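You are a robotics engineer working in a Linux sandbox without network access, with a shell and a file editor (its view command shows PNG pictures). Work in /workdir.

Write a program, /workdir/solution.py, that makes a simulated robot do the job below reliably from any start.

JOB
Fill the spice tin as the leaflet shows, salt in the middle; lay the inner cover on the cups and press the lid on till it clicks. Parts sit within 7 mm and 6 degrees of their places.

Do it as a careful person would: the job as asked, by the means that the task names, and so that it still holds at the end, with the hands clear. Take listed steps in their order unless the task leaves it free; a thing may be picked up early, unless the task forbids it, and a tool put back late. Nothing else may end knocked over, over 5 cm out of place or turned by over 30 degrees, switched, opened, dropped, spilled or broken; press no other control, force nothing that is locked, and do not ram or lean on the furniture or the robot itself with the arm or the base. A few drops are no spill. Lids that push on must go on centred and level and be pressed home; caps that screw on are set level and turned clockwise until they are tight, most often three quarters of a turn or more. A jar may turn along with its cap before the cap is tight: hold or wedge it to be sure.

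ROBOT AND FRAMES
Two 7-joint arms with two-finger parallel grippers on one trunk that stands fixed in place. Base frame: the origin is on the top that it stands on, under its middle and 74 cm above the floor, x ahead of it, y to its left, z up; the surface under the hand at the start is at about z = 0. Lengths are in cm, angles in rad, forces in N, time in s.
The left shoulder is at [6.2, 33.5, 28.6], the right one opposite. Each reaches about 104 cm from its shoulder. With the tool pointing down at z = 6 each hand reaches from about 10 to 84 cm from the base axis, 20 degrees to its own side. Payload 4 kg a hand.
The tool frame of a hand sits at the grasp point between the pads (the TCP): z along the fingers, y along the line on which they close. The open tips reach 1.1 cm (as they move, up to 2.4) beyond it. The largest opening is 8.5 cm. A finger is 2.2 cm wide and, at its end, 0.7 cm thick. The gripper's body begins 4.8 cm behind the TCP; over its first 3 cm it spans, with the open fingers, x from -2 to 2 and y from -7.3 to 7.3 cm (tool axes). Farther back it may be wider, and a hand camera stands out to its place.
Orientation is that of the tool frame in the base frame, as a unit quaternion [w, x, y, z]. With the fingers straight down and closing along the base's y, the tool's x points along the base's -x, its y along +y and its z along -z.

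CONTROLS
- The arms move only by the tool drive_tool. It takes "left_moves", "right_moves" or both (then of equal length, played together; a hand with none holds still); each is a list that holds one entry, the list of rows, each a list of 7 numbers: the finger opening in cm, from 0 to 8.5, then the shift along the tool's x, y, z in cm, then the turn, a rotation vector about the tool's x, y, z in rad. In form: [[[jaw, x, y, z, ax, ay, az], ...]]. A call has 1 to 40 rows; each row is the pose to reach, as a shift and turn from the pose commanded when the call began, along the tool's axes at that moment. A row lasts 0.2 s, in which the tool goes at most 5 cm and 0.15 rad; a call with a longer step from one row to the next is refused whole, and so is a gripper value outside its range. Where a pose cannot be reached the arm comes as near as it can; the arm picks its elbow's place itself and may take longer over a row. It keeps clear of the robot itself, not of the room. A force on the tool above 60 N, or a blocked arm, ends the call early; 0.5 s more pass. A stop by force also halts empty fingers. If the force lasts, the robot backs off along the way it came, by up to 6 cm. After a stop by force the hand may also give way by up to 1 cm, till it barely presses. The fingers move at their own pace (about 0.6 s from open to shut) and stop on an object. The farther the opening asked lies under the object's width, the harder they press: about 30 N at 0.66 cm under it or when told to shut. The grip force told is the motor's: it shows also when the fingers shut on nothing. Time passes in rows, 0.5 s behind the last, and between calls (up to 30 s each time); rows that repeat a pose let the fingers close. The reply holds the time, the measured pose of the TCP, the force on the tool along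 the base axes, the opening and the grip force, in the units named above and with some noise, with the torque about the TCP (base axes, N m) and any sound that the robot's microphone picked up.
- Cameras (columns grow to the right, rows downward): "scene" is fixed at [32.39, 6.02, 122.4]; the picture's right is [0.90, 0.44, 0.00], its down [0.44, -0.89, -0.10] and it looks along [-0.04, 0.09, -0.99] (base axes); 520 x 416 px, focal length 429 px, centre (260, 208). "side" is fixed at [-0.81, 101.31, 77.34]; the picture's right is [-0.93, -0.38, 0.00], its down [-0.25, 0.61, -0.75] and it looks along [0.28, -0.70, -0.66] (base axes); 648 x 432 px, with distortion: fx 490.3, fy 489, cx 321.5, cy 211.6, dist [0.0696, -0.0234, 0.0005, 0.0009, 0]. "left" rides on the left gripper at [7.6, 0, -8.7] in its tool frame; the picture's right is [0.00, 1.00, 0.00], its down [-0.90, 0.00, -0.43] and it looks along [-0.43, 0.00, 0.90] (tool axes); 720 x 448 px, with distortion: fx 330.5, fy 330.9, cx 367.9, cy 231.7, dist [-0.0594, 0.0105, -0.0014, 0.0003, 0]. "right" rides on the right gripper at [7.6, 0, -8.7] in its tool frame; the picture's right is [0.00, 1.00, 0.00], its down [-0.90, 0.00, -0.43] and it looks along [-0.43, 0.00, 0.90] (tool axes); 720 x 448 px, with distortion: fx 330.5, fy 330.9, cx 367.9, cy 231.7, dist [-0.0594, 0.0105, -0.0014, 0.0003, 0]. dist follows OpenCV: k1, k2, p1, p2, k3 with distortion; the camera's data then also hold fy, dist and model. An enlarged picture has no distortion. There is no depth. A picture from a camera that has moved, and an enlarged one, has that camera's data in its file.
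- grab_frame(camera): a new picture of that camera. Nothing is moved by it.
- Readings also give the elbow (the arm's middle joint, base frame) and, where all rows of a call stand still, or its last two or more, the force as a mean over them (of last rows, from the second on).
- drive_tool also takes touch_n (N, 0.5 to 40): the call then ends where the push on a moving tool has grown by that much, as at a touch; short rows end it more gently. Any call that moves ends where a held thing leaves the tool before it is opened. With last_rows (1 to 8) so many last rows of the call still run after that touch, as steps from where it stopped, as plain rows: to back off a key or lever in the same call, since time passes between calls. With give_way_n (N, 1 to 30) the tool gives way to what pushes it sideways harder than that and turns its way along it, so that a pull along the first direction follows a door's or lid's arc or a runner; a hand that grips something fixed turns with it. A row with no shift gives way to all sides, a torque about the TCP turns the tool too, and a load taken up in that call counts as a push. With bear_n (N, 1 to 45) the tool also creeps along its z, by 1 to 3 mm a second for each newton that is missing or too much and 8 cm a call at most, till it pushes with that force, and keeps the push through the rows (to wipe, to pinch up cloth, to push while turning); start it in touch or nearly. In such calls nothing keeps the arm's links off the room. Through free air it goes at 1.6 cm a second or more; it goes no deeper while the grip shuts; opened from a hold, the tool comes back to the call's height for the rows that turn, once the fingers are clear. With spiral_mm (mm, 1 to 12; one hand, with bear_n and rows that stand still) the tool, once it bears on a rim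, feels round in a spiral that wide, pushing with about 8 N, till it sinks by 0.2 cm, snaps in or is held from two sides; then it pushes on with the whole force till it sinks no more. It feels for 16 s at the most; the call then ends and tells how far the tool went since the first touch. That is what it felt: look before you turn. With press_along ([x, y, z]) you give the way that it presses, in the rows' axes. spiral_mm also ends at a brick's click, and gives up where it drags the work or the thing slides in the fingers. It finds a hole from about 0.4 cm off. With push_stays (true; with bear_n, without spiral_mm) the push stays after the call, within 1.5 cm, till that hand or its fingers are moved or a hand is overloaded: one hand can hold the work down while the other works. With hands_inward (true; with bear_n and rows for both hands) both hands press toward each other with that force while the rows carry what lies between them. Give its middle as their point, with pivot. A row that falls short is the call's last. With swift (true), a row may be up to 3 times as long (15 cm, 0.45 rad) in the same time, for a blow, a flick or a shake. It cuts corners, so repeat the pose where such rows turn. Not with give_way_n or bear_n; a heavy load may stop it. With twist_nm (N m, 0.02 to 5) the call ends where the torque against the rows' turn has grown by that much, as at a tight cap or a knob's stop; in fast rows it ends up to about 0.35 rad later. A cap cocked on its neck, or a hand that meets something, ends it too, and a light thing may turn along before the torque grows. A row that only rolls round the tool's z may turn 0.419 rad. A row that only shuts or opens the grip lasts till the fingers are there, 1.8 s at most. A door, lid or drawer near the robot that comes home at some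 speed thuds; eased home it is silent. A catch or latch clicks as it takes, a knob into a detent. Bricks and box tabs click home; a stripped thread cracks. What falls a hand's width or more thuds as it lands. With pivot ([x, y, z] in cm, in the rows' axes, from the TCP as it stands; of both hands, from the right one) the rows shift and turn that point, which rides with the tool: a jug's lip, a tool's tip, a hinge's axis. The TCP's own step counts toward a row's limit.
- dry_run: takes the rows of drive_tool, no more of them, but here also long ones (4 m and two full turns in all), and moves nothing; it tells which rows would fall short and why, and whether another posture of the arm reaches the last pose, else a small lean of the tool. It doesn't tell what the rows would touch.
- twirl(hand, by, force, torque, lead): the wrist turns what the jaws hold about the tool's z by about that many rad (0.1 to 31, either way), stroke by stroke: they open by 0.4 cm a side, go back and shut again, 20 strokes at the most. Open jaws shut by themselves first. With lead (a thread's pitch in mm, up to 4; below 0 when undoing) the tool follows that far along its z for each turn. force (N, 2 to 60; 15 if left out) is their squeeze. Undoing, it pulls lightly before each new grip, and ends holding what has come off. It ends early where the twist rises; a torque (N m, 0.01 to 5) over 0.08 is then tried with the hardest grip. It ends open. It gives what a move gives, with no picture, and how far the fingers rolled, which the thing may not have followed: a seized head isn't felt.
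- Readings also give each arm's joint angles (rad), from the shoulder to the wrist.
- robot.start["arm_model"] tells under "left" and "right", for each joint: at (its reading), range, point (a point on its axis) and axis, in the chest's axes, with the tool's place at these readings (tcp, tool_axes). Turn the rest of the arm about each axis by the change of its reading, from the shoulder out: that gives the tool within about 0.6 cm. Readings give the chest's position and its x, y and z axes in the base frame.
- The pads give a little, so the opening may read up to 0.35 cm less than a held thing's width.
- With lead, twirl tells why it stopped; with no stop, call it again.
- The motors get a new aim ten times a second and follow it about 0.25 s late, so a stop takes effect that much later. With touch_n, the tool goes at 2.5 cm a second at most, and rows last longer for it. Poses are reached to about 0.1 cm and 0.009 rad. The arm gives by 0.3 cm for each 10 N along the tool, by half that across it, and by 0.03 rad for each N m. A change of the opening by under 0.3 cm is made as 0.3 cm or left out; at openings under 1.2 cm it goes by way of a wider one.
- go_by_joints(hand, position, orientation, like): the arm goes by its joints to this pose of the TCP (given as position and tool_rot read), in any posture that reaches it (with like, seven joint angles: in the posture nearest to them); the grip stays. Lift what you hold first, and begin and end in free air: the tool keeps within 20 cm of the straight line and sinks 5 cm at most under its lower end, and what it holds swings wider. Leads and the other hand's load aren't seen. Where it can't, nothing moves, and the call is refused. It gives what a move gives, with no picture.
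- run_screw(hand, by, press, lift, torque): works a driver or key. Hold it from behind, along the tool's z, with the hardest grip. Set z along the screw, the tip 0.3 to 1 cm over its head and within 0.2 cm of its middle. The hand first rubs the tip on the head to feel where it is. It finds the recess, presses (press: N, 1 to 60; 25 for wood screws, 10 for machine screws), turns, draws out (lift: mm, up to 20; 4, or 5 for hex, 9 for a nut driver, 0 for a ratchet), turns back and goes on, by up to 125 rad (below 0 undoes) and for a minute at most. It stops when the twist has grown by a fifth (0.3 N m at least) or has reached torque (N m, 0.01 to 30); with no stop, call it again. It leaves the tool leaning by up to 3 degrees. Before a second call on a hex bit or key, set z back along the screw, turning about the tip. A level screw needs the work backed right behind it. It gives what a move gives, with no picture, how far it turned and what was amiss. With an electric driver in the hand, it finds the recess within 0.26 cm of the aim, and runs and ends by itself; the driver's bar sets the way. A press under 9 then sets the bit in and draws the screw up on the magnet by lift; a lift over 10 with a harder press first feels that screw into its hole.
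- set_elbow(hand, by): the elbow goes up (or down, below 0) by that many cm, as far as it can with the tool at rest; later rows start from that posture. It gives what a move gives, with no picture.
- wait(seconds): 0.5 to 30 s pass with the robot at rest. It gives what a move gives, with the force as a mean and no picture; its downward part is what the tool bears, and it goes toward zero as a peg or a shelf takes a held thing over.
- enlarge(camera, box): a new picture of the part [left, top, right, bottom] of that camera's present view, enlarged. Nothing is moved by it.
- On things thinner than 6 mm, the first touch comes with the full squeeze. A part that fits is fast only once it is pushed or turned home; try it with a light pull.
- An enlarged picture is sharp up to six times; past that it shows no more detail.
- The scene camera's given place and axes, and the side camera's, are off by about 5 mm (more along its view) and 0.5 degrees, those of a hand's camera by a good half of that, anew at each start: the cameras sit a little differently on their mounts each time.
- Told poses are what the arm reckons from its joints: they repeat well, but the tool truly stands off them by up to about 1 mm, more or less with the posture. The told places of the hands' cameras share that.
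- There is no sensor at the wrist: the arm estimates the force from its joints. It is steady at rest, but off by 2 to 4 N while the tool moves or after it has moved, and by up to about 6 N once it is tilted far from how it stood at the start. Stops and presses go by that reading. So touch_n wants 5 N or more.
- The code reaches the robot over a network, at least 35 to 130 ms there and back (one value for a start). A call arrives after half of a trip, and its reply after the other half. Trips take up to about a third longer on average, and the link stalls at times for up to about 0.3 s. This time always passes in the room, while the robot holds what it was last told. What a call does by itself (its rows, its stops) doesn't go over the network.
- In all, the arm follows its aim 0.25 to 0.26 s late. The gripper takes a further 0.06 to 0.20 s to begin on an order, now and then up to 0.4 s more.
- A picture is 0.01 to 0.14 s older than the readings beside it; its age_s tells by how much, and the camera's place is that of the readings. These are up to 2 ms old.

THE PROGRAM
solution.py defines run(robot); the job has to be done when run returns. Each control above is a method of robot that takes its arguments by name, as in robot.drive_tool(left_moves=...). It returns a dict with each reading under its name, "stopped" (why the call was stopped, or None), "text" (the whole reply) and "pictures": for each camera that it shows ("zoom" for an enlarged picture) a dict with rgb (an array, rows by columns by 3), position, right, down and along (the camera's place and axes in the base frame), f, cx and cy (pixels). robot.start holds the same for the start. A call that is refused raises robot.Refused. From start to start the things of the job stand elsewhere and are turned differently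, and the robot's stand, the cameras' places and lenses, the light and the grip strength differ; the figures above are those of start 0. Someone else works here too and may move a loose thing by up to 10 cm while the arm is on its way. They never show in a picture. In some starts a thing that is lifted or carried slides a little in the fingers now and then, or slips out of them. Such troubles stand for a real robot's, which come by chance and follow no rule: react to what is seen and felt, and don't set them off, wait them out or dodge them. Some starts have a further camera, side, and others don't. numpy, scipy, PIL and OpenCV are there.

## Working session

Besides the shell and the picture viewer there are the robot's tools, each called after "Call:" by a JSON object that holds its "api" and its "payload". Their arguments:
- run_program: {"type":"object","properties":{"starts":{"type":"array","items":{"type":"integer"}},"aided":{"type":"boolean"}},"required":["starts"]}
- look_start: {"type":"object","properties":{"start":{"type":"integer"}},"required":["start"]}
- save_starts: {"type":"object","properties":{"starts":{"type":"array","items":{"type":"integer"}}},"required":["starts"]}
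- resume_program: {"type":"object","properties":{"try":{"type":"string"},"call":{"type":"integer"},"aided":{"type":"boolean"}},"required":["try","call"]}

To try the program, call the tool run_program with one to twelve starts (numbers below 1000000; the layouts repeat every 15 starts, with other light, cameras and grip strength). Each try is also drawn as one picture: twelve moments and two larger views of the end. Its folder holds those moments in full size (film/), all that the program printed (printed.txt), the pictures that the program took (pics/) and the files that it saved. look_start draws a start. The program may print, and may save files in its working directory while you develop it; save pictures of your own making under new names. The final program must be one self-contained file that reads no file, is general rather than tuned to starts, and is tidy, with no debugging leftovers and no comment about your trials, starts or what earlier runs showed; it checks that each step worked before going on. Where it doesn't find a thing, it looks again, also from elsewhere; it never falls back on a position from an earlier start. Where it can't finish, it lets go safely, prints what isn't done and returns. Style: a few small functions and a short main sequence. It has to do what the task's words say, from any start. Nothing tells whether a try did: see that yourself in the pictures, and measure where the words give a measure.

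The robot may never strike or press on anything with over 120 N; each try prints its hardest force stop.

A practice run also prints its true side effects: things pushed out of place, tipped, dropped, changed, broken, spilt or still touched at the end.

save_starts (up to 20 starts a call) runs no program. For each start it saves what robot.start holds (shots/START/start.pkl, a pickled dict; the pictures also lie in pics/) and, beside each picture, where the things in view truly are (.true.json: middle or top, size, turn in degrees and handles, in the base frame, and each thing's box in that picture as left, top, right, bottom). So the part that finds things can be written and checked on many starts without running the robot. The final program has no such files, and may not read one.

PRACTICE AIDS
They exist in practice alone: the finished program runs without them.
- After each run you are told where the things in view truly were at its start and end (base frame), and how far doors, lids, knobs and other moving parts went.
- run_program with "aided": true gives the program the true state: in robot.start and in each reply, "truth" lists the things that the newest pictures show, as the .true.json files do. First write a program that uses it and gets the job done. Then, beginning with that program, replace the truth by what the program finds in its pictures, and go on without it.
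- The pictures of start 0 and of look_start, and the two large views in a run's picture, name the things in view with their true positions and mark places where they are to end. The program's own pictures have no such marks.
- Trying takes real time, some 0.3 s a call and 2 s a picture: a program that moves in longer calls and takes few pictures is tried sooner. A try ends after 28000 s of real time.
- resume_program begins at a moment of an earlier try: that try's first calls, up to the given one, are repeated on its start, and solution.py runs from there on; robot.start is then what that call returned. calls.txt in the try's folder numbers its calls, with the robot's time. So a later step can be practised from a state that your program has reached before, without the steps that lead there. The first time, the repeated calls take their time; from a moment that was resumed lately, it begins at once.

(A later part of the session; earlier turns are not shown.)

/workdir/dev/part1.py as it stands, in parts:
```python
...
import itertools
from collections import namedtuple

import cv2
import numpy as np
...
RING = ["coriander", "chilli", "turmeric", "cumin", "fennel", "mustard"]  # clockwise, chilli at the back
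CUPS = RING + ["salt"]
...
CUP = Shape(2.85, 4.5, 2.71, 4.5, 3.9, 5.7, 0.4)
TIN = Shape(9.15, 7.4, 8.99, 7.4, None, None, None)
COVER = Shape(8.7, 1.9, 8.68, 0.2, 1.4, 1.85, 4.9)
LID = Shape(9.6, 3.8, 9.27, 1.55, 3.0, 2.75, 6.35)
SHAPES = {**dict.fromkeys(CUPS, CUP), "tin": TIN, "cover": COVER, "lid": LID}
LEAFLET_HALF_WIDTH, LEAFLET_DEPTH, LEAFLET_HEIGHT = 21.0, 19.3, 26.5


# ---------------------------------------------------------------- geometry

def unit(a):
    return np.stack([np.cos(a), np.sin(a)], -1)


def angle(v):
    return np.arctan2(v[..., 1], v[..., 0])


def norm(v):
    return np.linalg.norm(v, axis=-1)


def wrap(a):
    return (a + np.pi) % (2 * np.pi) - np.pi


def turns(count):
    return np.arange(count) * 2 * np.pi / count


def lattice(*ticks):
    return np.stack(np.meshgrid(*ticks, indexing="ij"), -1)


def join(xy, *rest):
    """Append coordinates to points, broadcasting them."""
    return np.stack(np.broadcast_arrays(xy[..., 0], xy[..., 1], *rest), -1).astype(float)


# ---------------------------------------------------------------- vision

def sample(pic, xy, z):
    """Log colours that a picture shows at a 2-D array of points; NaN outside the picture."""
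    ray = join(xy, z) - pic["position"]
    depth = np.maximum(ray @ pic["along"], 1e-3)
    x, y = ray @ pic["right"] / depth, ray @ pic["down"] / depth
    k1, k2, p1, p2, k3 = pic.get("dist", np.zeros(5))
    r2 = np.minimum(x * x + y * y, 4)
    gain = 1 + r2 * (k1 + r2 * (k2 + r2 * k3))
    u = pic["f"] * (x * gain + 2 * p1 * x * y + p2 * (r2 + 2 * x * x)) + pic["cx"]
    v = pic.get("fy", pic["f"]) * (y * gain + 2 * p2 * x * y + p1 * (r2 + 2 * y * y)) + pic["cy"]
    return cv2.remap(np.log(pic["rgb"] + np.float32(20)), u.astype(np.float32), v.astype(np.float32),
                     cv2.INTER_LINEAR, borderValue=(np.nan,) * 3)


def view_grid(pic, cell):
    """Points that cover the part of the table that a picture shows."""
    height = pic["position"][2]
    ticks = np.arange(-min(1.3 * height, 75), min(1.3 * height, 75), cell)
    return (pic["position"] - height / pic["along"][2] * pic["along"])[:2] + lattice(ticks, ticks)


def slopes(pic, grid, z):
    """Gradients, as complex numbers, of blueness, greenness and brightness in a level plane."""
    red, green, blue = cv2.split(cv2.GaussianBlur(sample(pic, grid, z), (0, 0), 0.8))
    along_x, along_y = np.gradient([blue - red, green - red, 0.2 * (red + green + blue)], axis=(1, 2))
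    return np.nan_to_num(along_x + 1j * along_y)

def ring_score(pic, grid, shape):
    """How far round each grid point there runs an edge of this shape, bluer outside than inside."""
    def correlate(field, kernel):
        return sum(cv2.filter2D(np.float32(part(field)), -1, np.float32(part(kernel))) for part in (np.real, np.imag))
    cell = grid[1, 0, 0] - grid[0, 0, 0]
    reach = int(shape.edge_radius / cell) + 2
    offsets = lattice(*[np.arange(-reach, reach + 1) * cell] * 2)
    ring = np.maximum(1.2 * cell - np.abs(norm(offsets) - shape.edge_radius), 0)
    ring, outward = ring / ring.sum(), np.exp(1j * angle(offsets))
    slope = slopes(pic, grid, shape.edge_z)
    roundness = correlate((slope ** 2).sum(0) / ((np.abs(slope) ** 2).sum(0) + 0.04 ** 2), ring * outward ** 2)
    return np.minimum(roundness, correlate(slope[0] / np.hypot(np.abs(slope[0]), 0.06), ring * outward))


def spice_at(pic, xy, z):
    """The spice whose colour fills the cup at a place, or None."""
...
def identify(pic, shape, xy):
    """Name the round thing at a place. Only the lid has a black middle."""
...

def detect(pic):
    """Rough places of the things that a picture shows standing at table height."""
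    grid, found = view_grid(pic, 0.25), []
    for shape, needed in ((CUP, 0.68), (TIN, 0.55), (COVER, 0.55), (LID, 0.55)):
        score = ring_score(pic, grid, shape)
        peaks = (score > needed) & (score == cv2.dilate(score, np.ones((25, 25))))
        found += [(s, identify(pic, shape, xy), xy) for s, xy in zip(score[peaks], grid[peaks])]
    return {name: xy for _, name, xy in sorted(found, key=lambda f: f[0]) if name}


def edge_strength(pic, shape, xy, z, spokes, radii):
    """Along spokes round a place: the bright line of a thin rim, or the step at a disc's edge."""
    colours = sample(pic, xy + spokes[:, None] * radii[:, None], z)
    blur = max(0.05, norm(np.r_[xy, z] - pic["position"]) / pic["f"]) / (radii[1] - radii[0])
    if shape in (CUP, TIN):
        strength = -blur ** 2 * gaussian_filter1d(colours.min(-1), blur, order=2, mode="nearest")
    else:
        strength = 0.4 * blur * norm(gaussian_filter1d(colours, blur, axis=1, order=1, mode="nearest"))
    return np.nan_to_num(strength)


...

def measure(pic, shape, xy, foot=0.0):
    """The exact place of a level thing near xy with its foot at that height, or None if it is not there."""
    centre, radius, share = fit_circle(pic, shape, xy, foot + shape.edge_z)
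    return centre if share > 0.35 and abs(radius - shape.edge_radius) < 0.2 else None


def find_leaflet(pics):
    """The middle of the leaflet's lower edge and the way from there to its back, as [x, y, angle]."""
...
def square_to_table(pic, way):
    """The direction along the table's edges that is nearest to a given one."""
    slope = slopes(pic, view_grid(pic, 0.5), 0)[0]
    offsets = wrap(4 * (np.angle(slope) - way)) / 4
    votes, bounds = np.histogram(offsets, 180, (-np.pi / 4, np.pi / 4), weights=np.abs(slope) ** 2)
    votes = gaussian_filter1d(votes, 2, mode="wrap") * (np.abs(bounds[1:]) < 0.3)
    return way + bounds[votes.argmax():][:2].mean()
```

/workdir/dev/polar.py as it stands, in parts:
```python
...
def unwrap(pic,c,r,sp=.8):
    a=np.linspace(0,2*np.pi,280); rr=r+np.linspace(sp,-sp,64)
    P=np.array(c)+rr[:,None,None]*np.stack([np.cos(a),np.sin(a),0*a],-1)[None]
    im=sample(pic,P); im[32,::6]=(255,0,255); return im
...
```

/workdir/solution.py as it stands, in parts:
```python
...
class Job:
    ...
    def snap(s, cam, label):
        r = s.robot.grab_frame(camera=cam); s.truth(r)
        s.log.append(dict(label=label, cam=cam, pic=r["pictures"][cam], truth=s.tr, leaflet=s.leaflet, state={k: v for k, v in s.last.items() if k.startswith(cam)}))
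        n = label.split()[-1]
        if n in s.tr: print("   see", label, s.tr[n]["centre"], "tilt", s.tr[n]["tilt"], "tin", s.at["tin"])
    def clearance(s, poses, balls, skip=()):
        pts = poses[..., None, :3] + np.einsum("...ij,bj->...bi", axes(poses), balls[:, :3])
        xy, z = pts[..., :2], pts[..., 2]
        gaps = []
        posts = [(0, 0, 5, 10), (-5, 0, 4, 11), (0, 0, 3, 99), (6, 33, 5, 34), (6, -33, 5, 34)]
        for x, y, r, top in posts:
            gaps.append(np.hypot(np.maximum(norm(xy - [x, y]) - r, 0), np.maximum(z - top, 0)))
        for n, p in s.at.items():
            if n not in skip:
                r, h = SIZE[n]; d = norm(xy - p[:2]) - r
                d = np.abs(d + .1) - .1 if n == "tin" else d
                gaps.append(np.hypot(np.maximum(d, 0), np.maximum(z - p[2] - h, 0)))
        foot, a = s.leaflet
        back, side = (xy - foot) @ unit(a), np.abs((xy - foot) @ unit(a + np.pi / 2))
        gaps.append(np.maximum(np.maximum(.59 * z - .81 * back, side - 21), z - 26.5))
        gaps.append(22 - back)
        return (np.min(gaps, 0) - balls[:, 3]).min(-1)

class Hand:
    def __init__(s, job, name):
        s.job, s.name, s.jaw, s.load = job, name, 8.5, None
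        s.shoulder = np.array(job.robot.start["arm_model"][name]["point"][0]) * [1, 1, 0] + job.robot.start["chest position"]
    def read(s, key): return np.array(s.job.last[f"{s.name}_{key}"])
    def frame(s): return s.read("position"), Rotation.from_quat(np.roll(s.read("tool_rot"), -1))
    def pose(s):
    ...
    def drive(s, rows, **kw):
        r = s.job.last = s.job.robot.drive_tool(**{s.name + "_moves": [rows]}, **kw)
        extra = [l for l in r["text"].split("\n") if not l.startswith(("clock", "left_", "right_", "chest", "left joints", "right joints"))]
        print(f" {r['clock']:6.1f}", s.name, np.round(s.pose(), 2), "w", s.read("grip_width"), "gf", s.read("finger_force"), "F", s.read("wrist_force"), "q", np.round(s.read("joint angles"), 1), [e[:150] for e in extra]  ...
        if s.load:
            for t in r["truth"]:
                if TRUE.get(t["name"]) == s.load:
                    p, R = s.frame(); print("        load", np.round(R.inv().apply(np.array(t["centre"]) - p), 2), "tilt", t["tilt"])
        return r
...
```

```bash
cd /workdir/dev && python - <<'E'
s=open('part1.py').read()
s=s.replace('''LEAFLET_HALF_WIDTH, LEAFLET_DEPTH, LEAFLET_HEIGHT = 21.0, 19.3, 26.5
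''','''LEAFLET_HALF_WIDTH, LEAFLET_DEPTH, LEAFLET_HEIGHT = 21.0, 19.3, 26.5

RING_RADIUS = 6.0
CRUISE, INSPECT, PARK = 14.5, 17.0, 20.0  # heights of the TCP; at CRUISE a load clears the tin's rim
CUP_RELEASE = 7.1  # height of the TCP at which the finger tips are just above the other cups' rims
PAD, TIPS, WRIST = 1.4, 2.35, 31.0  # from the TCP on to the pads' hold and the shut tips, and back to the wrist
UPPER_ARM, FOREARM = 42.0, 31.4
LEANS = np.array([0, 0.2, 0.35, 0.5, 0.6, -0.2, -0.35])
ATTEMPTS = 8


class Trouble(Exception):
    """A step did not work out."""
''')
s=s.replace('''    return np.stack(np.broadcast_arrays(xy[..., 0], xy[..., 1], *rest), -1).astype(float)
''','''    return np.stack(np.broadcast_arrays(xy[..., 0], xy[..., 1], *rest), -1).astype(float)


def shortfall(value, wanted):
    return np.maximum(wanted - value, 0)


def axes(poses):
    """The tool's axes, as the columns of a matrix for each pose."""
    angles = join(poses[..., 3:], np.pi).reshape(-1, 3)
    return Rotation.from_euler("ZYX", angles).as_matrix().reshape(poses.shape[:-1] + (3, 3))


def at_height(poses, z):
    return join(poses, z, poses[..., 3], poses[..., 4])


def above(poses):
    return at_height(poses, np.maximum(poses[..., 2], CRUISE))


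def holding(shape, xy, foot, heading, lean):
    """Poses that hold a thing which stands at xy with its foot at that height."""
    tcp = xy + PAD * np.sin(lean)[..., None] * unit(heading)
    return join(tcp, foot + shape.hold_z + PAD * np.cos(lean), heading, lean)


def gap_to_cylinder(points, xy, radius, top):
    return np.hypot(np.maximum(norm(points[..., :2] - xy) - radius, 0), np.maximum(points[..., 2] - top, 0))
''')
s=s.replace('''def ring_score(pic, grid, shape):
    """How far round each grid point there runs an edge of this shape, bluer outside than inside."""''','''def ring_scores(pic, grid, shape):
    """How far round each grid point an edge of this shape runs, and how far it is bluer outside."""''')
s=s.replace('''    return np.minimum(roundness, correlate(slope[0] / np.hypot(np.abs(slope[0]), 0.06), ring * outward))''','''    return roundness, correlate(slope[0] / np.hypot(np.abs(slope[0]), 0.06), ring * outward)''')
a=s.index('def detect(pic)'); b=s.index('def edge_strength')
s=s[:a]+'''def detect(pic, tin=None):
    """Names and rough places of the things on the blue table and of cups in the tin, clearest last."""
    grid, found = view_grid(pic, 0.25), []
    for shape, needed in ((CUP, 0.68), (TIN, 0.55), (COVER, 0.55), (LID, 0.55)):
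        roundness, bluer = ring_scores(pic, grid, shape)
        if shape is CUP and tin is not None:
            bluer[norm(grid - tin) < TIN.radius - CUP.radius + 0.5] = 1
        score = np.minimum(roundness, bluer)
        peaks = (score > needed) & (score == cv2.dilate(score, np.ones((25, 25))))
        found += [(s, identify(pic, shape, xy), xy) for s, xy in zip(score[peaks], grid[peaks])]
    return [(name, xy) for _, name, xy in sorted(found, key=lambda f: f[0]) if name]


'''+s[b:]
open('part1.py','w').write(s)
E
cat > part2.py <<'E'


# ---------------------------------------------------------------- the room and the hands

class Room:
    """The robot's last readings, and where the things were last seen."""

    def __init__(self, robot):
        self.robot, self.readings, self.clicked = robot, dict(robot.start), False
        self.hands = [Hand(self, "right"), Hand(self, "left")]
        pics = [robot.start["pictures"][camera] for camera in ("scene", "right", "left")]
        self.leaflet = find_leaflet(pics)
        self.back = square_to_table(pics[0], self.leaflet[2])
        self.at, self.lost, self.free_spots = {}, set(SHAPES), None
        for pic in pics:
            self.note(pic)

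    def call(self, control, **arguments):
        try:
            reply = getattr(self.robot, control)(**arguments)
        except self.robot.Refused as refusal:
            raise Trouble(f"{control} was refused: {refusal}") from refusal
        self.readings.update(reply)
        self.clicked |= any(line.startswith("heard") and ("snap" in line or "click" in line) for line in reply["text"].splitlines())
        return reply

    def note(self, pic):
        """Keep track of what a picture shows, leaving out the leaflet's drawings and what is held."""
        seen = {}
        for name, xy in detect(pic, self.at.get("tin")):
            sight = np.linspace(pic["position"], np.r_[xy, SHAPES[name].edge_z], 60)
            if self.gap_to_leaflet(sight).min() > 0 and all(hand.load != name for hand in self.hands):
                seen[name] = xy
        for name in sorted(seen, key="tin".__ne__):
            if name in self.lost or norm(seen[name] - self.at[name]) > 2:
                self.put(name, seen[name])
        return seen

    def put(self, name, xy):
        if name == "tin":
            for inside in filter(self.in_tin, self.at):
                self.at[inside] = self.at[inside] + xy - self.at["tin"]
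        self.at[name] = xy
        self.lost.discard(name)

    def in_tin(self, name):
        return name != "tin" and "tin" in self.at and norm(self.at[name] - self.at["tin"]) < TIN.radius - 1

    def slot(self, name):
        """The way from the tin's middle to a thing's place in the leaflet."""
        return RING_RADIUS * unit(self.back + (1 - RING.index(name)) * np.pi / 3) if name in RING else np.zeros(2)

    def seat(self, name):
        """A thing's place in the tin; that of a cup gives way a little to the other cups."""
        spots = self.slot(name) + lattice(*[np.linspace(-0.4, 0.4, 33)] * 2).reshape(-1, 2)
        cost = norm(spots - self.slot(name)) ** 2 + 50 * shortfall(RING_RADIUS, norm(spots)) ** 2
        for other in filter(self.in_tin, CUPS if name in CUPS else []):
            if other != name:
                cost += 10 * shortfall(norm(self.at["tin"] + spots - self.at[other]), RING_RADIUS) ** 2
        return self.at["tin"] + spots[cost.argmin()]

    def gap_to_leaflet(self, points):
        offset, z = points[..., :2] - self.leaflet[:2], points[..., 2]
        behind, aside = offset @ unit(self.leaflet[2]), offset @ unit(self.leaflet[2] + np.pi / 2)
        over_face = (z * LEAFLET_DEPTH - behind * LEAFLET_HEIGHT) / np.hypot(LEAFLET_DEPTH, LEAFLET_HEIGHT)
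        return np.max([over_face, np.abs(aside) - LEAFLET_HALF_WIDTH, z - LEAFLET_HEIGHT], 0)

    def gap_to_fixtures(self, points):
        """Distance to the leaflet, the wall behind it, the robot's mast and its arms' pedestals."""
        wall = LEAFLET_DEPTH + 3 - (points[..., :2] - self.leaflet[:2]) @ unit(self.leaflet[2])
        posts = [((0, 0), 5, 10), ((-5, 0), 4, 11), ((0, 0), 3, 200)] + [(h.shoulder[:2], 5, 34) for h in self.hands]
        return np.min([wall, self.gap_to_leaflet(points)] + [gap_to_cylinder(points, *post) for post in posts], 0)

    def gap_to_things(self, points, but):
        return np.min([gap_to_cylinder(points, xy, *SHAPES[name][:2]) for name, xy in self.at.items() if name not in but], 0)


class Hand:
    """One arm with its gripper and camera."""

    def __init__(self, room, side):
        self.room, self.side = room, side
        self.shoulder = np.add(room.robot.start["arm_model"][side]["point"][0][:2] + [0], room.readings["chest position"])
        self.jaw, self.camera_shift, self.parked = 8.5, np.zeros(3), False
        self.load = self.load_offset = None

    def read(self, key):
        return np.array(self.room.readings[f"{self.side}_{key}"])

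    def rotation(self):
        return Rotation.from_quat(np.roll(self.read("tool_rot"), -1))

    def pose(self):
        return np.r_[self.read("position"), self.rotation().as_euler("ZYX")[:2]]

    def lean(self):
        return LEANS[np.abs(LEANS - self.pose()[4]).argmin()]

    def other(self):
        return next(hand for hand in self.room.hands if hand is not self)

    def picture(self):
        pic = self.room.call("grab_frame", camera=self.side)["pictures"][self.side]
        return {**pic, "position": pic["position"] + self.rotation().apply(self.camera_shift)}

    def wrist(self, poses):
        return poses[..., :3] - WRIST * axes(poses)[..., 2] - self.shoulder

    def twist(self, poses):
        return wrap(poses[..., 3] - angle(self.wrist(poses)))

    def slack(self, poses):
        """About how many cm the arm is from its limits, from turning over its elbow, and from the mast."""
        wrist = self.wrist(poses)
        span, out = norm(wrist), norm(wrist[..., :2])
        spread = np.arccos(np.clip((UPPER_ARM ** 2 + span ** 2 - FOREARM ** 2) / (2 * UPPER_ARM * span), -1, 1))
        nearest = np.clip(-wrist[..., :2] @ self.shoulder[:2] / out ** 2, 0, 1)[..., None] * wrist[..., :2]
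        return np.min([span - 25.3, 72 - span, 10 * (2.75 - np.abs(self.twist(poses))), 10 * (2.7 - np.abs(angle(wrist))),
                       40 * (np.arctan2(out, wrist[..., 2]) - spread), norm(self.shoulder[:2] + nearest) - 8.5], 0)

    def clearance(self, poses, jaw, but=None):
        """Room round the hand and its load, taken as balls; the loose things count if `but` is given."""
        half = [(0.7, jaw / 2 + 0.35, 1.4, 0.6), (-0.7, jaw / 2 + 0.35, 1.4, 0.6), (0, jaw / 2 + 1, -1.5, 1.3),
                (0, 5.3, -5.5, 2.2), (5, 2.5, -17, 3)]
        balls = np.array(half + [(x, -y, z, r) for x, y, z, r in half] +
                         [(0, 0, -8, 4), (8.3, 0, -10, 2.5), (0, 0, -16, 4.7), (0, 0, -23, 4.7), (0, 0, -WRIST, 4.7)])
        points = poses[..., None, :3] + np.einsum("...ij,bj->...bi", axes(poses), balls[:, :3])
        gap = self.room.gap_to_fixtures(points)
        if but is not None:
            gap = np.minimum(gap, self.room.gap_to_things(points, but))
        gap = (gap - balls[:, 3]).min(-1)
        if self.load:
            shape = SHAPES[self.load]
            edge = join(poses[..., None, :2] + shape.radius * unit(turns(12)), poses[..., 2:3] - shape.hold_z - PAD)
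            gap = np.minimum(gap, self.room.gap_to_fixtures(edge).min(-1) - 0.5)
        return gap

    def strain(self, poses, jaw, but=None):
        """A cost for working at each pose; infinite where the hand can't be there or above it."""
        slack = np.minimum(self.slack(poses), self.slack(above(poses)))
        gap = np.minimum(self.clearance(poses, jaw, but), self.clearance(above(poses), jaw))
        cost = 2 * shortfall(gap, 3) + shortfall(slack, 3) + 0.5 * np.abs(self.twist(poses)) + 12 * np.abs(poses[..., 4])
        return np.where((slack > 0) & (gap > 0.2), cost + 0.03 * norm(self.wrist(poses)), np.inf)

    def route(self, goal):
        """A path to above the goal: an arc round the shoulder, bent to keep clear of everything."""
        ends = above(np.array([self.pose(), goal]))
        wrists = self.wrist(ends)
        t = np.linspace(0, 1, 25)[:, None]
        arc = np.c_[1 - t, t] @ np.c_[angle(wrists), norm(wrists[:, :2]), ends[:, 2], self.twist(ends), ends[:, 4]]
        bends, best, random = np.c_[3 * t * (1 - t) ** 2, 3 * t ** 2 * (1 - t)], np.zeros((2, 5)), np.random.default_rng(0)
        for spread in (1, 0.6, 0.3, 0.15):
            tries = best + np.linspace(0, spread, 150)[:, None, None] * random.normal(size=(150, 2, 5)) * [0, 25, 12, 2, 0]
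            azimuth, out, z, twist, lean = np.moveaxis(arc + bends @ tries, -1, 0)
            tcp = self.shoulder[:2] + out[..., None] * unit(azimuth) - WRIST * np.sin(lean)[..., None] * unit(azimuth + twist)
            paths = above(join(tcp, z, azimuth + twist, lean))
            gap = np.minimum(self.clearance(paths, self.jaw), norm(tcp - self.other().pose()[:2]) - 16)
            cost = norm(np.diff(paths, axis=1) * [1, 1, 2, 5, 0]).sum(1)
            cost += (shortfall(gap, 5) ** 2 + 30 * shortfall(gap, 1) + 10 * shortfall(self.slack(paths), 1) ** 2).sum(1)
            choice = cost.argmin()
            best = tries[choice]
        return paths[choice] if gap[choice].min() > min(0.2, gap[choice, 0] - 0.1) else None

    def rows(self, path):
        back = self.rotation().inv()
        turn = (back * Rotation.from_matrix(axes(path))).as_rotvec()
        return np.c_[np.full(len(path), self.jaw), back.apply(path[:, :3] - self.read("position")), turn].tolist()

    def drive(self, rows, **options):
        """Play rows and tell whether they were stopped; a load that has left the fingers is Trouble."""
        stopped = self.room.call("drive_tool", **{f"{self.side}_moves": [rows]}, **options)["stopped"]
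        if self.load and (self.read("grip_width") < SHAPES[self.load].hold_width - 0.5 or "left the tool" in (stopped or "")):
            name, self.load = self.load, None
            self.room.at[name] = self.pose()[:2]
            self.room.lost.add(name)
            raise Trouble(f"the {name} is not in the fingers")
        return bool(stopped)

    def set_jaw(self, jaw):
        self.jaw = jaw
        self.drive([[jaw, 0, 0, 0, 0, 0, 0]] * 3)

    def follow(self, path, pace, **options):
        """Go through poses at so many cm a row, easing in and out; tell whether the last was reached."""
        path = np.vstack([self.pose(), path])
        path[:, 3] = np.unwrap(path[:, 3])
        steps = np.diff(path, axis=0)
        rows_to = np.r_[0, np.cumsum(np.maximum(norm(steps[:, :3]) / pace, norm(steps[:, 3:]) / 0.12) + 1e-6)]
        calls = int(np.ceil(max(rows_to[-1] / 36, norm(steps[:, 3:]).sum() / 2.6)))
        speed = np.r_[0.3, 0.7, np.ones(int(rows_to[-1] / calls)), 0.7, 0.3]
        self.parked = False
        for call in range(calls):
            marks = (call + np.cumsum(speed) / speed.sum()) * rows_to[-1] / calls
            if self.drive(self.rows(np.stack([np.interp(marks, rows_to, part) for part in path.T], 1)), **options):
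                return False
        return norm(self.pose()[:3] - path[-1, :3]) < 1.2

    def move(self, path, pace, **options):
        if not self.follow(path, pace, **options):
            raise Trouble(f"the {self.side} hand did not get where it was sent")

    def rise(self):
        if self.pose()[2] < CRUISE - 0.5:
            self.move(above(self.pose()), 2)

    def travel(self, poses, costs):
        """Go above the cheapest pose that the arm can get to, and return that pose."""
        self.rise()
        poses, costs = poses.reshape(-1, 5), costs.ravel()
        for goal in poses[np.argsort(costs)[:min(12, np.isfinite(costs).sum())]]:
            path = self.route(goal)
            rows = path is not None and self.rows(np.vstack([path, goal]))
            if rows and "every row is in reach" in self.room.call("dry_run", **{f"{self.side}_moves": [rows]})["text"]:
                self.move(path, 3.5)
                return goal
        raise Trouble(f"the {self.side} hand finds no way")

    def go_above(self, poses, costs):
        self.other().park()
        return self.travel(poses, costs)

    def park(self):
        """Stand off to the side, away from the tin and the other arm."""
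        if not self.parked:
            azimuth, out = lattice(np.arange(-2.6, 2.6, 0.1), [28, 36]).reshape(-1, 2).T
            poses = join(self.shoulder[:2] + out[:, None] * unit(azimuth), PARK, azimuth, 0)
            away = np.minimum(norm(poses[:, :2] - self.room.at.get("tin", self.room.leaflet[:2])), 50)
            away += np.minimum(norm(poses[:, :2] - self.other().shoulder[:2]), 70)
            cramped = shortfall(self.clearance(poses, self.jaw), 6)
            self.travel(poses, self.strain(poses, self.jaw) + 3 * np.abs(azimuth) + 3 * cramped - 0.5 * away)
            self.parked = True


# ---------------------------------------------------------------- looking

def find(room, name):
    """Make sure that a thing's place is known, looking for it from ever farther off where it was."""
    azimuth, out = lattice(np.arange(-2.6, 2.6, 0.15), np.arange(30, 66, 7)).reshape(-1, 2).T
    last, visited = room.at.get(name, room.at.get("tin", np.array([30, 0]))), []
    while name in room.lost:
        options = []
        for hand in room.hands:
            poses = join(hand.shoulder[:2] + out[:, None] * unit(azimuth), PARK, azimuth, 0)
            costs = hand.strain(poses, 8.5) + norm(poses[:, :2] - last)
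            costs[np.any([norm(poses[:, :2] - xy) < 15 for xy in visited] + [norm(poses[:, :2] - last) > 55], 0)] = np.inf
            options.append((hand, poses, costs))
        hand, poses, costs = min(options, key=lambda option: option[2].min())
        if np.isinf(costs.min()):
            raise Trouble(f"the {name} is nowhere to be seen")
        visited.append(poses[costs.argmin(), :2])
        hand.jaw = 8.5
        with suppress(Trouble):
            hand.go_above(poses, costs)
        room.note(room.call("grab_frame", camera="scene")["pictures"]["scene"])
        room.note(hand.picture())


def locate(room, pic, name):
    """Measure a thing on the table exactly; it is Trouble if it is no longer where it was."""
    was = room.at[name]
    guess = room.note(pic).get(name)
    xy = measure(pic, SHAPES[name], was if guess is None else guess)
    if xy is None or (name in CUPS and spice_at(pic, xy, CUP.edge_z) != name):
        room.lost.add(name)
        raise Trouble(f"the {name} is not where it was")
    room.put(name, xy)
    if norm(xy - was) > 2.2:
        raise Trouble(f"the {name} has moved")
    return xy


def look_into_tin(hand, twist=0.0):
    """A picture of the whole tin from above its middle."""
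    find(hand.room, "tin")
    poses = join(hand.room.at["tin"], INSPECT, turns(24), 0)
    hand.jaw = 8.5
    hand.go_above(poses, hand.strain(poses, 8.5) + 5 * np.abs(hand.twist(poses) - twist))
    return hand.picture()


def calibrate(hand):
    """Work out how the camera sits on the hand, from two looks at the tin from opposite sides."""
    rims, frames = [], []
    for twist in (np.pi / 2, -np.pi / 2):
        pic = look_into_tin(hand, twist)
        centre, radius, _ = fit_circle(pic, TIN, locate(hand.room, pic, "tin"), TIN.edge_z)
        rims.append(pic["position"] + (np.r_[centre, TIN.edge_z] - pic["position"]) * TIN.edge_radius / radius)
        frames.append(hand.rotation().as_matrix())
    system = np.vstack([(frames[0] - frames[1])[:2], (frames[0] + frames[1])[2] / 2])
    shift = np.linalg.solve(system, np.r_[(rims[1] - rims[0])[:2], TIN.edge_z - np.mean(rims, 0)[2]])
    if norm(shift) > 1.2:
        raise Trouble("the two looks at the tin disagree")
    hand.camera_shift += shift


def inspect(hand, name):
    """Measure the tin and what lies in it, and tell whether the named thing does."""
    room, pic = hand.room, look_into_tin(hand)
    if name != "lid" or measure(pic, LID, room.at["tin"], LID.seat_z) is None:
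        locate(room, pic, "tin")
    for other in filter(room.in_tin, CUPS) if name in CUPS else [name]:
        shape = SHAPES[other]
        xy = measure(pic, shape, room.at[other if shape is CUP else "tin"], shape.seat_z, 0.5)
        if xy is not None and (shape is not CUP or spice_at(pic, xy, CUP.seat_z + CUP.edge_z) == other):
            room.put(other, xy)
        elif other == name and room.in_tin(name):
            room.lost.add(name)
    return room.in_tin(name) and name not in room.lost


def locate_load(hand, pic):
    """Where the held thing is; it is Trouble if it has slid in the fingers since it was gripped."""
    expected = hand.pose()[:3] + hand.rotation().apply(hand.load_offset)
    xy = measure(pic, SHAPES[hand.load], expected[:2], expected[2])
    if xy is None or norm(xy - expected[:2]) > 0.25:
        raise Trouble(f"the {hand.load} has slid in the fingers")
    return xy


# ---------------------------------------------------------------- handling

def seat_poses(room, name, lean):
    """Poses that set a thing into the tin; beside a ring cup the fingers fit only along the wall."""
    headings = angle(room.slot(name)) + turns(2) if name in RING else turns(24)
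    poses = holding(SHAPES[name], room.at["tin"] + room.slot(name), SHAPES[name].seat_z, headings, lean)
    return at_height(poses, CUP_RELEASE) if name in CUPS else poses


def delivers(hand, name, lean):
    """Whether the hand can set the thing into the tin when it holds it with that lean."""
    poses = seat_poses(hand.room, name, lean)
    return (lean == 0 or name not in CUPS) and np.isfinite(hand.strain(poses, SHAPES[name].hold_width)).any()


def choose_grip(room, name):
    """The better hand for a thing, with its grip poses and their costs."""
    shape, options = SHAPES[name], []
    poses = holding(shape, room.at[name], 0, turns(24), LEANS[:, None])
    for hand in room.hands:
        detour = np.array([0 if delivers(hand, name, lean) else 15 for lean in LEANS])
        options.append((hand, poses, hand.strain(poses, shape.hold_width + 1.8, [name]) + detour[:, None]))
    return min(options, key=lambda option: option[2].min())


def pick_up(hand, name, poses, costs):
    room, shape = hand.room, SHAPES[name]
    hand.jaw = shape.hold_width + 1.8
    heading, lean = hand.go_above(poses, costs)[3:]
    for height in (3.5, 0):
        pose = holding(shape, locate(room, hand.picture(), name), height, heading, lean)
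        if not hand.follow(np.array([at_height(pose, pose[2] + 1.5), pose]), 1.5, touch_n=8) and hand.pose()[2] > pose[2] + 0.3:
            raise Trouble(f"something is in the way of the grip on the {name}")
    hand.load = name
    hand.set_jaw(shape.hold_width - 1)
    xy = measure(hand.picture(), shape, room.at[name])
    if xy is None or norm(xy - room.at[name]) > 0.5 or hand.read("grip_width") > shape.hold_width + 0.4:
        let_go(hand, room.at[name])
        raise Trouble(f"the grip on the {name} is not right")
    hand.load_offset = hand.rotation().inv().apply(np.r_[xy, 0] - hand.pose()[:3])
    hand.rise()


def let_go(hand, xy):
    name, hand.load = hand.load, None
    hand.set_jaw(SHAPES[name].hold_width + 0.55)
    hand.room.put(name, xy)
    hand.rise()


def set_down(hand):
    """Put the load on a free spot of the table from which a hand can take it into the tin."""
    room, name, shape = hand.room, hand.load, SHAPES[hand.load]
    spots = room.free_spots
    free = np.minimum(room.gap_to_things(join(spots, 0), [name]), room.gap_to_fixtures(join(spots, 0))) - shape.radius
    onward = [other.slack(holding(shape, spots, 0, angle(spots - other.shoulder[:2]), 0))
              for other in room.hands if delivers(other, name, 0)]
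    costs = 0.2 * norm(spots - hand.pose()[:2]) + 2 * shortfall(free, 6) + 3 * shortfall(np.max(onward or [0], 0), 3)
    poses = holding(shape, spots[free > 1.5, None], 0, turns(12), hand.lean())
    pose = hand.go_above(poses, hand.strain(poses, shape.hold_width + 1, [name]) + costs[free > 1.5, None])
    hand.move(at_height(pose, pose[2] + 2.5), 2)
    hand.follow(at_height(pose, pose[2] - 0.5), 0.25, touch_n=6)
    let_go(hand, pose[:2])


def set_into_tin(hand):
    """Lower the load to its seat and let go of it there."""
    room, name = hand.room, hand.load
    poses = seat_poses(room, name, hand.lean())
    pose = hand.go_above(poses, hand.strain(poses, hand.jaw))
    pic = hand.picture()
    load = locate_load(hand, pic)
    if name in CUPS:
        locate(room, pic, "tin")
    elif norm(room.at["tin"] - room.note(pic).get("tin", room.at["tin"])) > 2:
        raise Trouble("the tin has moved")
    seat = room.seat(name)
    pose[:2] = hand.pose()[:2] + seat - load
    over_rim = hand.pose()[2] - (hand.pose()[:3] + hand.rotation().apply(hand.load_offset))[2] + TIN.height + 0.5
    if name in CUPS:
        off_wall = pose - np.r_[0.05 * room.slot(name), 0, 0, 0]
        hand.move(np.array([at_height(off_wall, over_rim), at_height(off_wall, over_rim - 1.5), at_height(pose, over_rim - 2)]), 0.5, touch_n=7)
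        hand.move(at_height(pose, over_rim - 2.2), 0.1)
        hand.follow(pose, 0.3, touch_n=7)
    else:
        hand.move(at_height(pose, over_rim + 0.3), 1)
        hand.move(at_height(pose, over_rim), 0.1)
        hand.follow(at_height(pose, pose[2] - 0.6), 0.25, touch_n=6)
    if hand.pose()[2] > pose[2] + 0.35:
        raise Trouble(f"the {name} caught on its way in")
    let_go(hand, seat)


def slide_cup(room, name):
    """Shift a cup on the tin's floor toward its seat, with the finger tips spread just inside its rim."""
    start, goal, tin = room.at[name], room.seat(name), room.at["tin"]
    if norm(goal - start) > 3 and norm(start - tin) > 1.5:
        goal = tin
    headings = angle(max(start - tin, goal - tin, key=norm)) + turns(2)
    poses = join(start, CUP.seat_z + CUP.height - 0.6 + TIPS, headings, 0)
    hand = min(room.hands, key=lambda h: h.strain(poses, 3.6).min() + 5 * h.parked)
    hand.jaw = 1.5
    pose = hand.go_above(poses, hand.strain(poses, 3.6))
    hand.move(at_height(pose, pose[2] + 2), 2)
    hand.move(pose, 0.3, touch_n=7)
    hand.set_jaw(3.5)
    hand.follow(np.r_[goal, pose[2:]], 0.2, touch_n=8)
    room.put(name, hand.pose()[:2])
    hand.set_jaw(2.0)
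    hand.rise()
    return hand


def put_in(room, name):
    """Bring a thing to its place in the tin, from wherever it is, until the camera shows it there."""
    hand = min(room.hands, key=lambda h: h.parked)
    for _ in range(6):
        if name not in CUPS and (name in room.lost or room.in_tin(name)) and inspect(hand, name):
            return
        find(room, name)
        if not room.in_tin(name):
            hand, poses, costs = choose_grip(room, name)
            if name not in CUPS:
                inspect(hand, name)
            pick_up(hand, name, poses, costs)
            (set_into_tin if delivers(hand, name, hand.lean()) else set_down)(hand)
        elif inspect(hand, name):
            if norm(room.at[name] - room.seat(name)) < (0.25 if name in RING else 0.5):
                return
            hand = slide_cup(room, name)
    raise Trouble(f"the {name} does not stay in its place")


def press_lid(room):
    """Push on the lid's knob with shut fingers, harder each time, until it clicks."""
    hand = min(room.hands, key=lambda h: h.parked)
    poses = join(room.at["lid"], LID.seat_z + LID.height + TIPS, turns(24), 0)
    hand.jaw = 0
    pose = hand.go_above(poses, hand.strain(poses, 0))
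    for force in (22, 32, 40):
        hand.move(at_height(pose, pose[2] + 0.5), 0.5)
        hand.follow(at_height(pose, pose[2] - 2.5), 0.15, touch_n=force)
        if room.clicked:
            break
    hand.rise()
    if not (inspect(hand, "lid") and room.clicked):
        raise Trouble("the lid has not clicked home")


# ---------------------------------------------------------------- the job

def free_hands(room):
    """Set down what is held and lift the hands clear."""
    for hand in room.hands:
        with suppress(Trouble):
            if hand.load:
                set_down(hand)
        with suppress(Trouble):
            hand.rise()


def persist(room, step, *arguments):
    """Do a step; after a mishap, get the hands free and begin it again from what is seen then."""
    for _ in range(ATTEMPTS):
        try:
            return step(*arguments)
        except Trouble as trouble:
            reason = trouble
            free_hands(room)
    raise reason


def survey(room):
    """Find every thing, and the stretch of table between them."""
    for hand in room.hands:
        hand.park()
    room.note(room.call("grab_frame", camera="scene")["pictures"]["scene"])
    for name in sorted(SHAPES, key="tin".__ne__):
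        find(room, name)
    pairs = np.array(list(itertools.combinations(room.at.values(), 2)))
    room.free_spots = np.unique(np.linspace(pairs[:, 0], pairs[:, 1], 12).reshape(-1, 2).round(), axis=0)


def run(robot):
    room = Room(robot)
    to_do = CUPS + ["cover", "lid", "pressing the lid home"]
    try:
        persist(room, survey, room)
        for hand in room.hands:
            persist(room, calibrate, hand)
        for name in CUPS + ["cover", "lid"]:
            room.clicked = False
            persist(room, put_in, room, name)
            to_do.remove(name)
        persist(room, press_lid, room)
    except Trouble as trouble:
        print(f"Not done: {', '.join(to_do)} ({trouble}).")
    for hand in room.hands:
        with suppress(Trouble):
            hand.park()
E
python - <<'E'
s=open('part1.py').read()
s=s.replace("from collections import namedtuple\n","from collections import namedtuple\nfrom contextlib import suppress\n")
s=s.replace("def measure(pic, shape, xy, foot=0.0):","def measure(pic, shape, xy, foot=0.0, needed=0.35):").replace("share > 0.35","share > needed")
open('main.py','w').write(s+open('part2.py').read())
E
cat > wrap.py <<'E'


# ---------------------------------------------------------------- development wrapper
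import pickle as _pickle, traceback as _tb, sys as _sys
_TRUE = {"spice tin": "tin", "inner cover": "cover", "window lid": "lid", "mustard seed cup": "mustard", **{n + " cup": n for n in CUPS}}
_L = dict(txt=[], pics=[], truth={}, clock=0, events=[])
np.set_printoptions(suppress=True, precision=2)
def _log(*a): _L["txt"].append(f"{_L['clock']:6.1f} " + " ".join(map(str, a)))
def _where():
    f, names = _sys._getframe(), []
    while f:
        if f.f_code.co_name in ("find", "calibrate", "inspect", "pick_up", "let_go", "set_down", "set_into_tin", "slide_cup", "press_lid", "park", "survey", "free_hands"): names.append(f.f_code.co_name)
        f = f.f_back
    return "<".join(names)
_call = Room.call
def _logged_call(self, control, **kw):
    r = _call(self, control, **kw); _L["room"] = self
    _L["clock"] = r.get("clock", _L["clock"]); _L["n"] = _L.get("n", 0) + 1
    for t in r.get("truth", []):
        if t["name"] in _TRUE: _L["truth"][_TRUE[t["name"]]] = t
    if control == "drive_tool":
        h = self.hands["left_moves" in kw]
        extra = [l[:110] for l in r["text"].split("\n") if not l.startswith(("clock", "left", "right", "chest"))]
        _log(f"#{_L['n']}", _where(), h.side, h.pose(), "w", h.read("grip_width"), "F", h.read("wrist_force"), "q", h.read("joint angles").round(1), extra or "")
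    elif control == "dry_run":
        if "every row" not in r["text"]: _log("DRY", _where(), r["text"][:260]); _L["events"].append("dry")
    elif control == "grab_frame":
        p = dict(r["pictures"][kw["camera"]]); p["rgb"] = cv2.imencode(".jpg", p["rgb"][..., ::-1], [1, 95])[1]
        _L["pics"].append(dict(label=_where(), cam=kw["camera"], pic=p, truth=dict(_L["truth"]), clock=_L["clock"], shift={h.side: h.rotation().apply(h.camera_shift) for h in self.hands}))
        _log(f"#{_L['n']} pic", len(_L["pics"]) - 1, kw["camera"], _where())
    return r
Room.call = _logged_call
_fit = fit_circle
def fit_circle(pic, shape, xy, z):
    c, r, q = _fit(pic, shape, xy, z)
    near = [(norm(np.array(t["centre"][:2]) - c), n) for n, t in _L["truth"].items() if SHAPES[n] is shape]
    n = min(near)[1] if near else "?"
    _log("   FIT", _where(), n, c, f"dr {r - shape.edge_radius:.2f} q {q:.2f} moved {norm(c - xy):.2f} err", c - _L["truth"][n]["centre"][:2] if near else "")
    return c, r, q
_init = Trouble.__init__
def _trouble(self, *a):
    _init(self, *a); _log("TROUBLE", _where(), *a); _L["events"].append(f"{_L['clock']:.0f}s {a[0]}")
Trouble.__init__ = _trouble
_put_in, _slide, _cal = put_in, slide_cup, calibrate
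def put_in(room, name):
    _put_in(room, name); T = _L["truth"]
    _log("PLACED", name, "seen", room.at[name] - room.at["tin"] - room.slot(name), "true", np.subtract(T[name]["centre"], T["tin"]["centre"])[:2] - room.slot(name) if name in T and "tin" in T else "")
def slide_cup(room, name):
    _log("SLIDE", name, room.at[name] - room.seat(name)); _L["events"].append(f"slide {name} {norm(room.at[name] - room.seat(name)):.2f}"); return _slide(room, name)
def calibrate(hand):
    _cal(hand); _log("CAL", hand.side, hand.camera_shift)
_run = run
def run(robot):
    try: _run(robot)
    except Exception: _log(_tb.format_exc()); print(_tb.format_exc()[-700:])
    open("log.txt", "w").write("\n".join(_L["txt"]) + "\n"); _pickle.dump(_L["pics"], open("pics.pkl", "wb"))
    print("events:", [e for e in _L["events"] if e != "dry"], "dry", _L["events"].count("dry"))
E
cat main.py wrap.py > ../solution.py; wc -l main.py; python -c "import main"
```

```text
762 main.py
```

Call:
{"api": "run_program", "payload": {"starts": [0,5], "aided": true}}

```text
start 0: the program ran to its end; ended at 643 s after 389 calls; force stops 0; side effects: none; picture: runs/012_start0/film.png
truly, at the start (base frame, cm): spice tin middle [27.7, 20.7, 3.7], turned -94.0 degrees; salt cup middle [18.2, 43.4, 2.3], turned -93.0 degrees; turmeric cup middle [22.4, 4.3, 2.3], turned -98.0 degrees; chilli cup middle [32.8, 36.4, 2.3], turned -85.0 degrees; coriander cup middle [36.1, 3.3, 2.3], turned -89.0 degrees; mustard seed cup middle [41.1, 41.5, 2.3], turned -110.0 degrees; fennel cup middle [23.8, 35.3, 2.3], turned -83.0 degrees; cumin cup middle [17.5, -4.3, 2.3], turned -95.0 degrees; inner cover middle [33.6, 62.0, 1.0], turned -77.0 degrees; window lid middle [34.3, -23.3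, 1.9], turned -109.0 degrees; leaflet middle [60.8, 31.1, 13.3], turned -93.0 degrees
truly, at the end (base frame, cm): spice tin middle [27.7, 20.6, 3.7], turned -94.0 degrees; salt cup middle [27.8, 20.6, 2.7], turned -155.0 degrees; turmeric cup middle [30.7, 15.4, 2.7], turned -84.0 degrees; chilli cup middle [33.7, 20.5, 2.7], turned -125.0 degrees; coriander cup middle [30.6, 25.8, 2.7], turned 26.0 degrees; mustard seed cup middle [24.7, 25.8, 2.7], turned -95.0 degrees; fennel cup middle [21.8, 20.8, 2.7], turned 168.0 degrees; cumin cup middle [24.6, 15.4, 2.7], turned -95.0 degrees; inner cover middle [27.9, 20.6, 5.9], turned -153.0 degrees; window lid middle [27.7, 20.6, 8.3], turned -43.0 degrees
events: ['70s the coriander is not in the fingers', '88s the coriander is not in the fingers', '142s the chilli is not in the fingers', '154s the chilli has moved', '473s the cover caught on its way in', '552s the lid has slid in the fingers', '584s the lid has slid in the fingers'] dry 0

start 5: the program ran to its end; ended at 161 s after 82 calls; force stops 0; side effects: none; picture: runs/012_start5/film.png
truly, at the start (base frame, cm): spice tin middle [23.7, 12.6, 3.7], turned -137.0 degrees; salt cup middle [18.2, 35.0, 2.3], turned -118.0 degrees; turmeric cup middle [2.3, 15.8, 2.3], turned -112.0 degrees; chilli cup middle [36.0, 21.0, 2.3], turned -130.0 degrees; coriander cup middle [9.6, 5.7, 2.3], turned -157.0 degrees; mustard seed cup middle [41.1, 27.8, 2.3], turned -149.0 degrees; fennel cup middle [27.6, 29.2, 2.3], turned -133.0 degrees; cumin cup middle [-7.1, 9.3, 2.3], turned -126.0 degrees; inner cover middle [52.2, 41.8, 1.0], turned -169.0 degrees; window lid middle [-5.4, -19.2, 1.9], turned -140.0 degrees; leaflet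 middle [46.1, -0.9, 13.3], turned -139.0 degrees
truly, at the end (base frame, cm): spice tin middle [23.7, 12.6, 3.7], turned -137.0 degrees; salt cup middle [18.2, 35.0, 2.3], turned -118.0 degrees; turmeric cup middle [2.3, 15.8, 2.3], turned -112.0 degrees; chilli cup middle [27.8, 8.2, 2.7], turned 153.0 degrees; coriander cup middle [29.5, 14.0, 2.7], turned -155.0 degrees; mustard seed cup middle [41.1, 27.8, 2.3], turned -149.0 degrees; fennel cup middle [27.6, 29.2, 2.3], turned -133.0 degrees; cumin cup middle [-7.1, 9.3, 2.3], turned -126.0 degrees; inner cover middle [52.2, 41.8, 1.0], turned -169.0 degrees; window lid middle [-5.4, -19.2, 1.9], turned -140.0 degrees
Not done: turmeric, cumin, fennel, mustard, salt, cover, lid, pressing the lid home (the right hand finds no way).
events: ['137s the right hand finds no way', '137s the right hand finds no way', '137s the right hand finds no way', '137s the right hand finds no way', '137s the right hand finds no way', '137s the right hand finds no way', '137s the right hand finds no way', '137s the right hand finds no way'] dry 18
```

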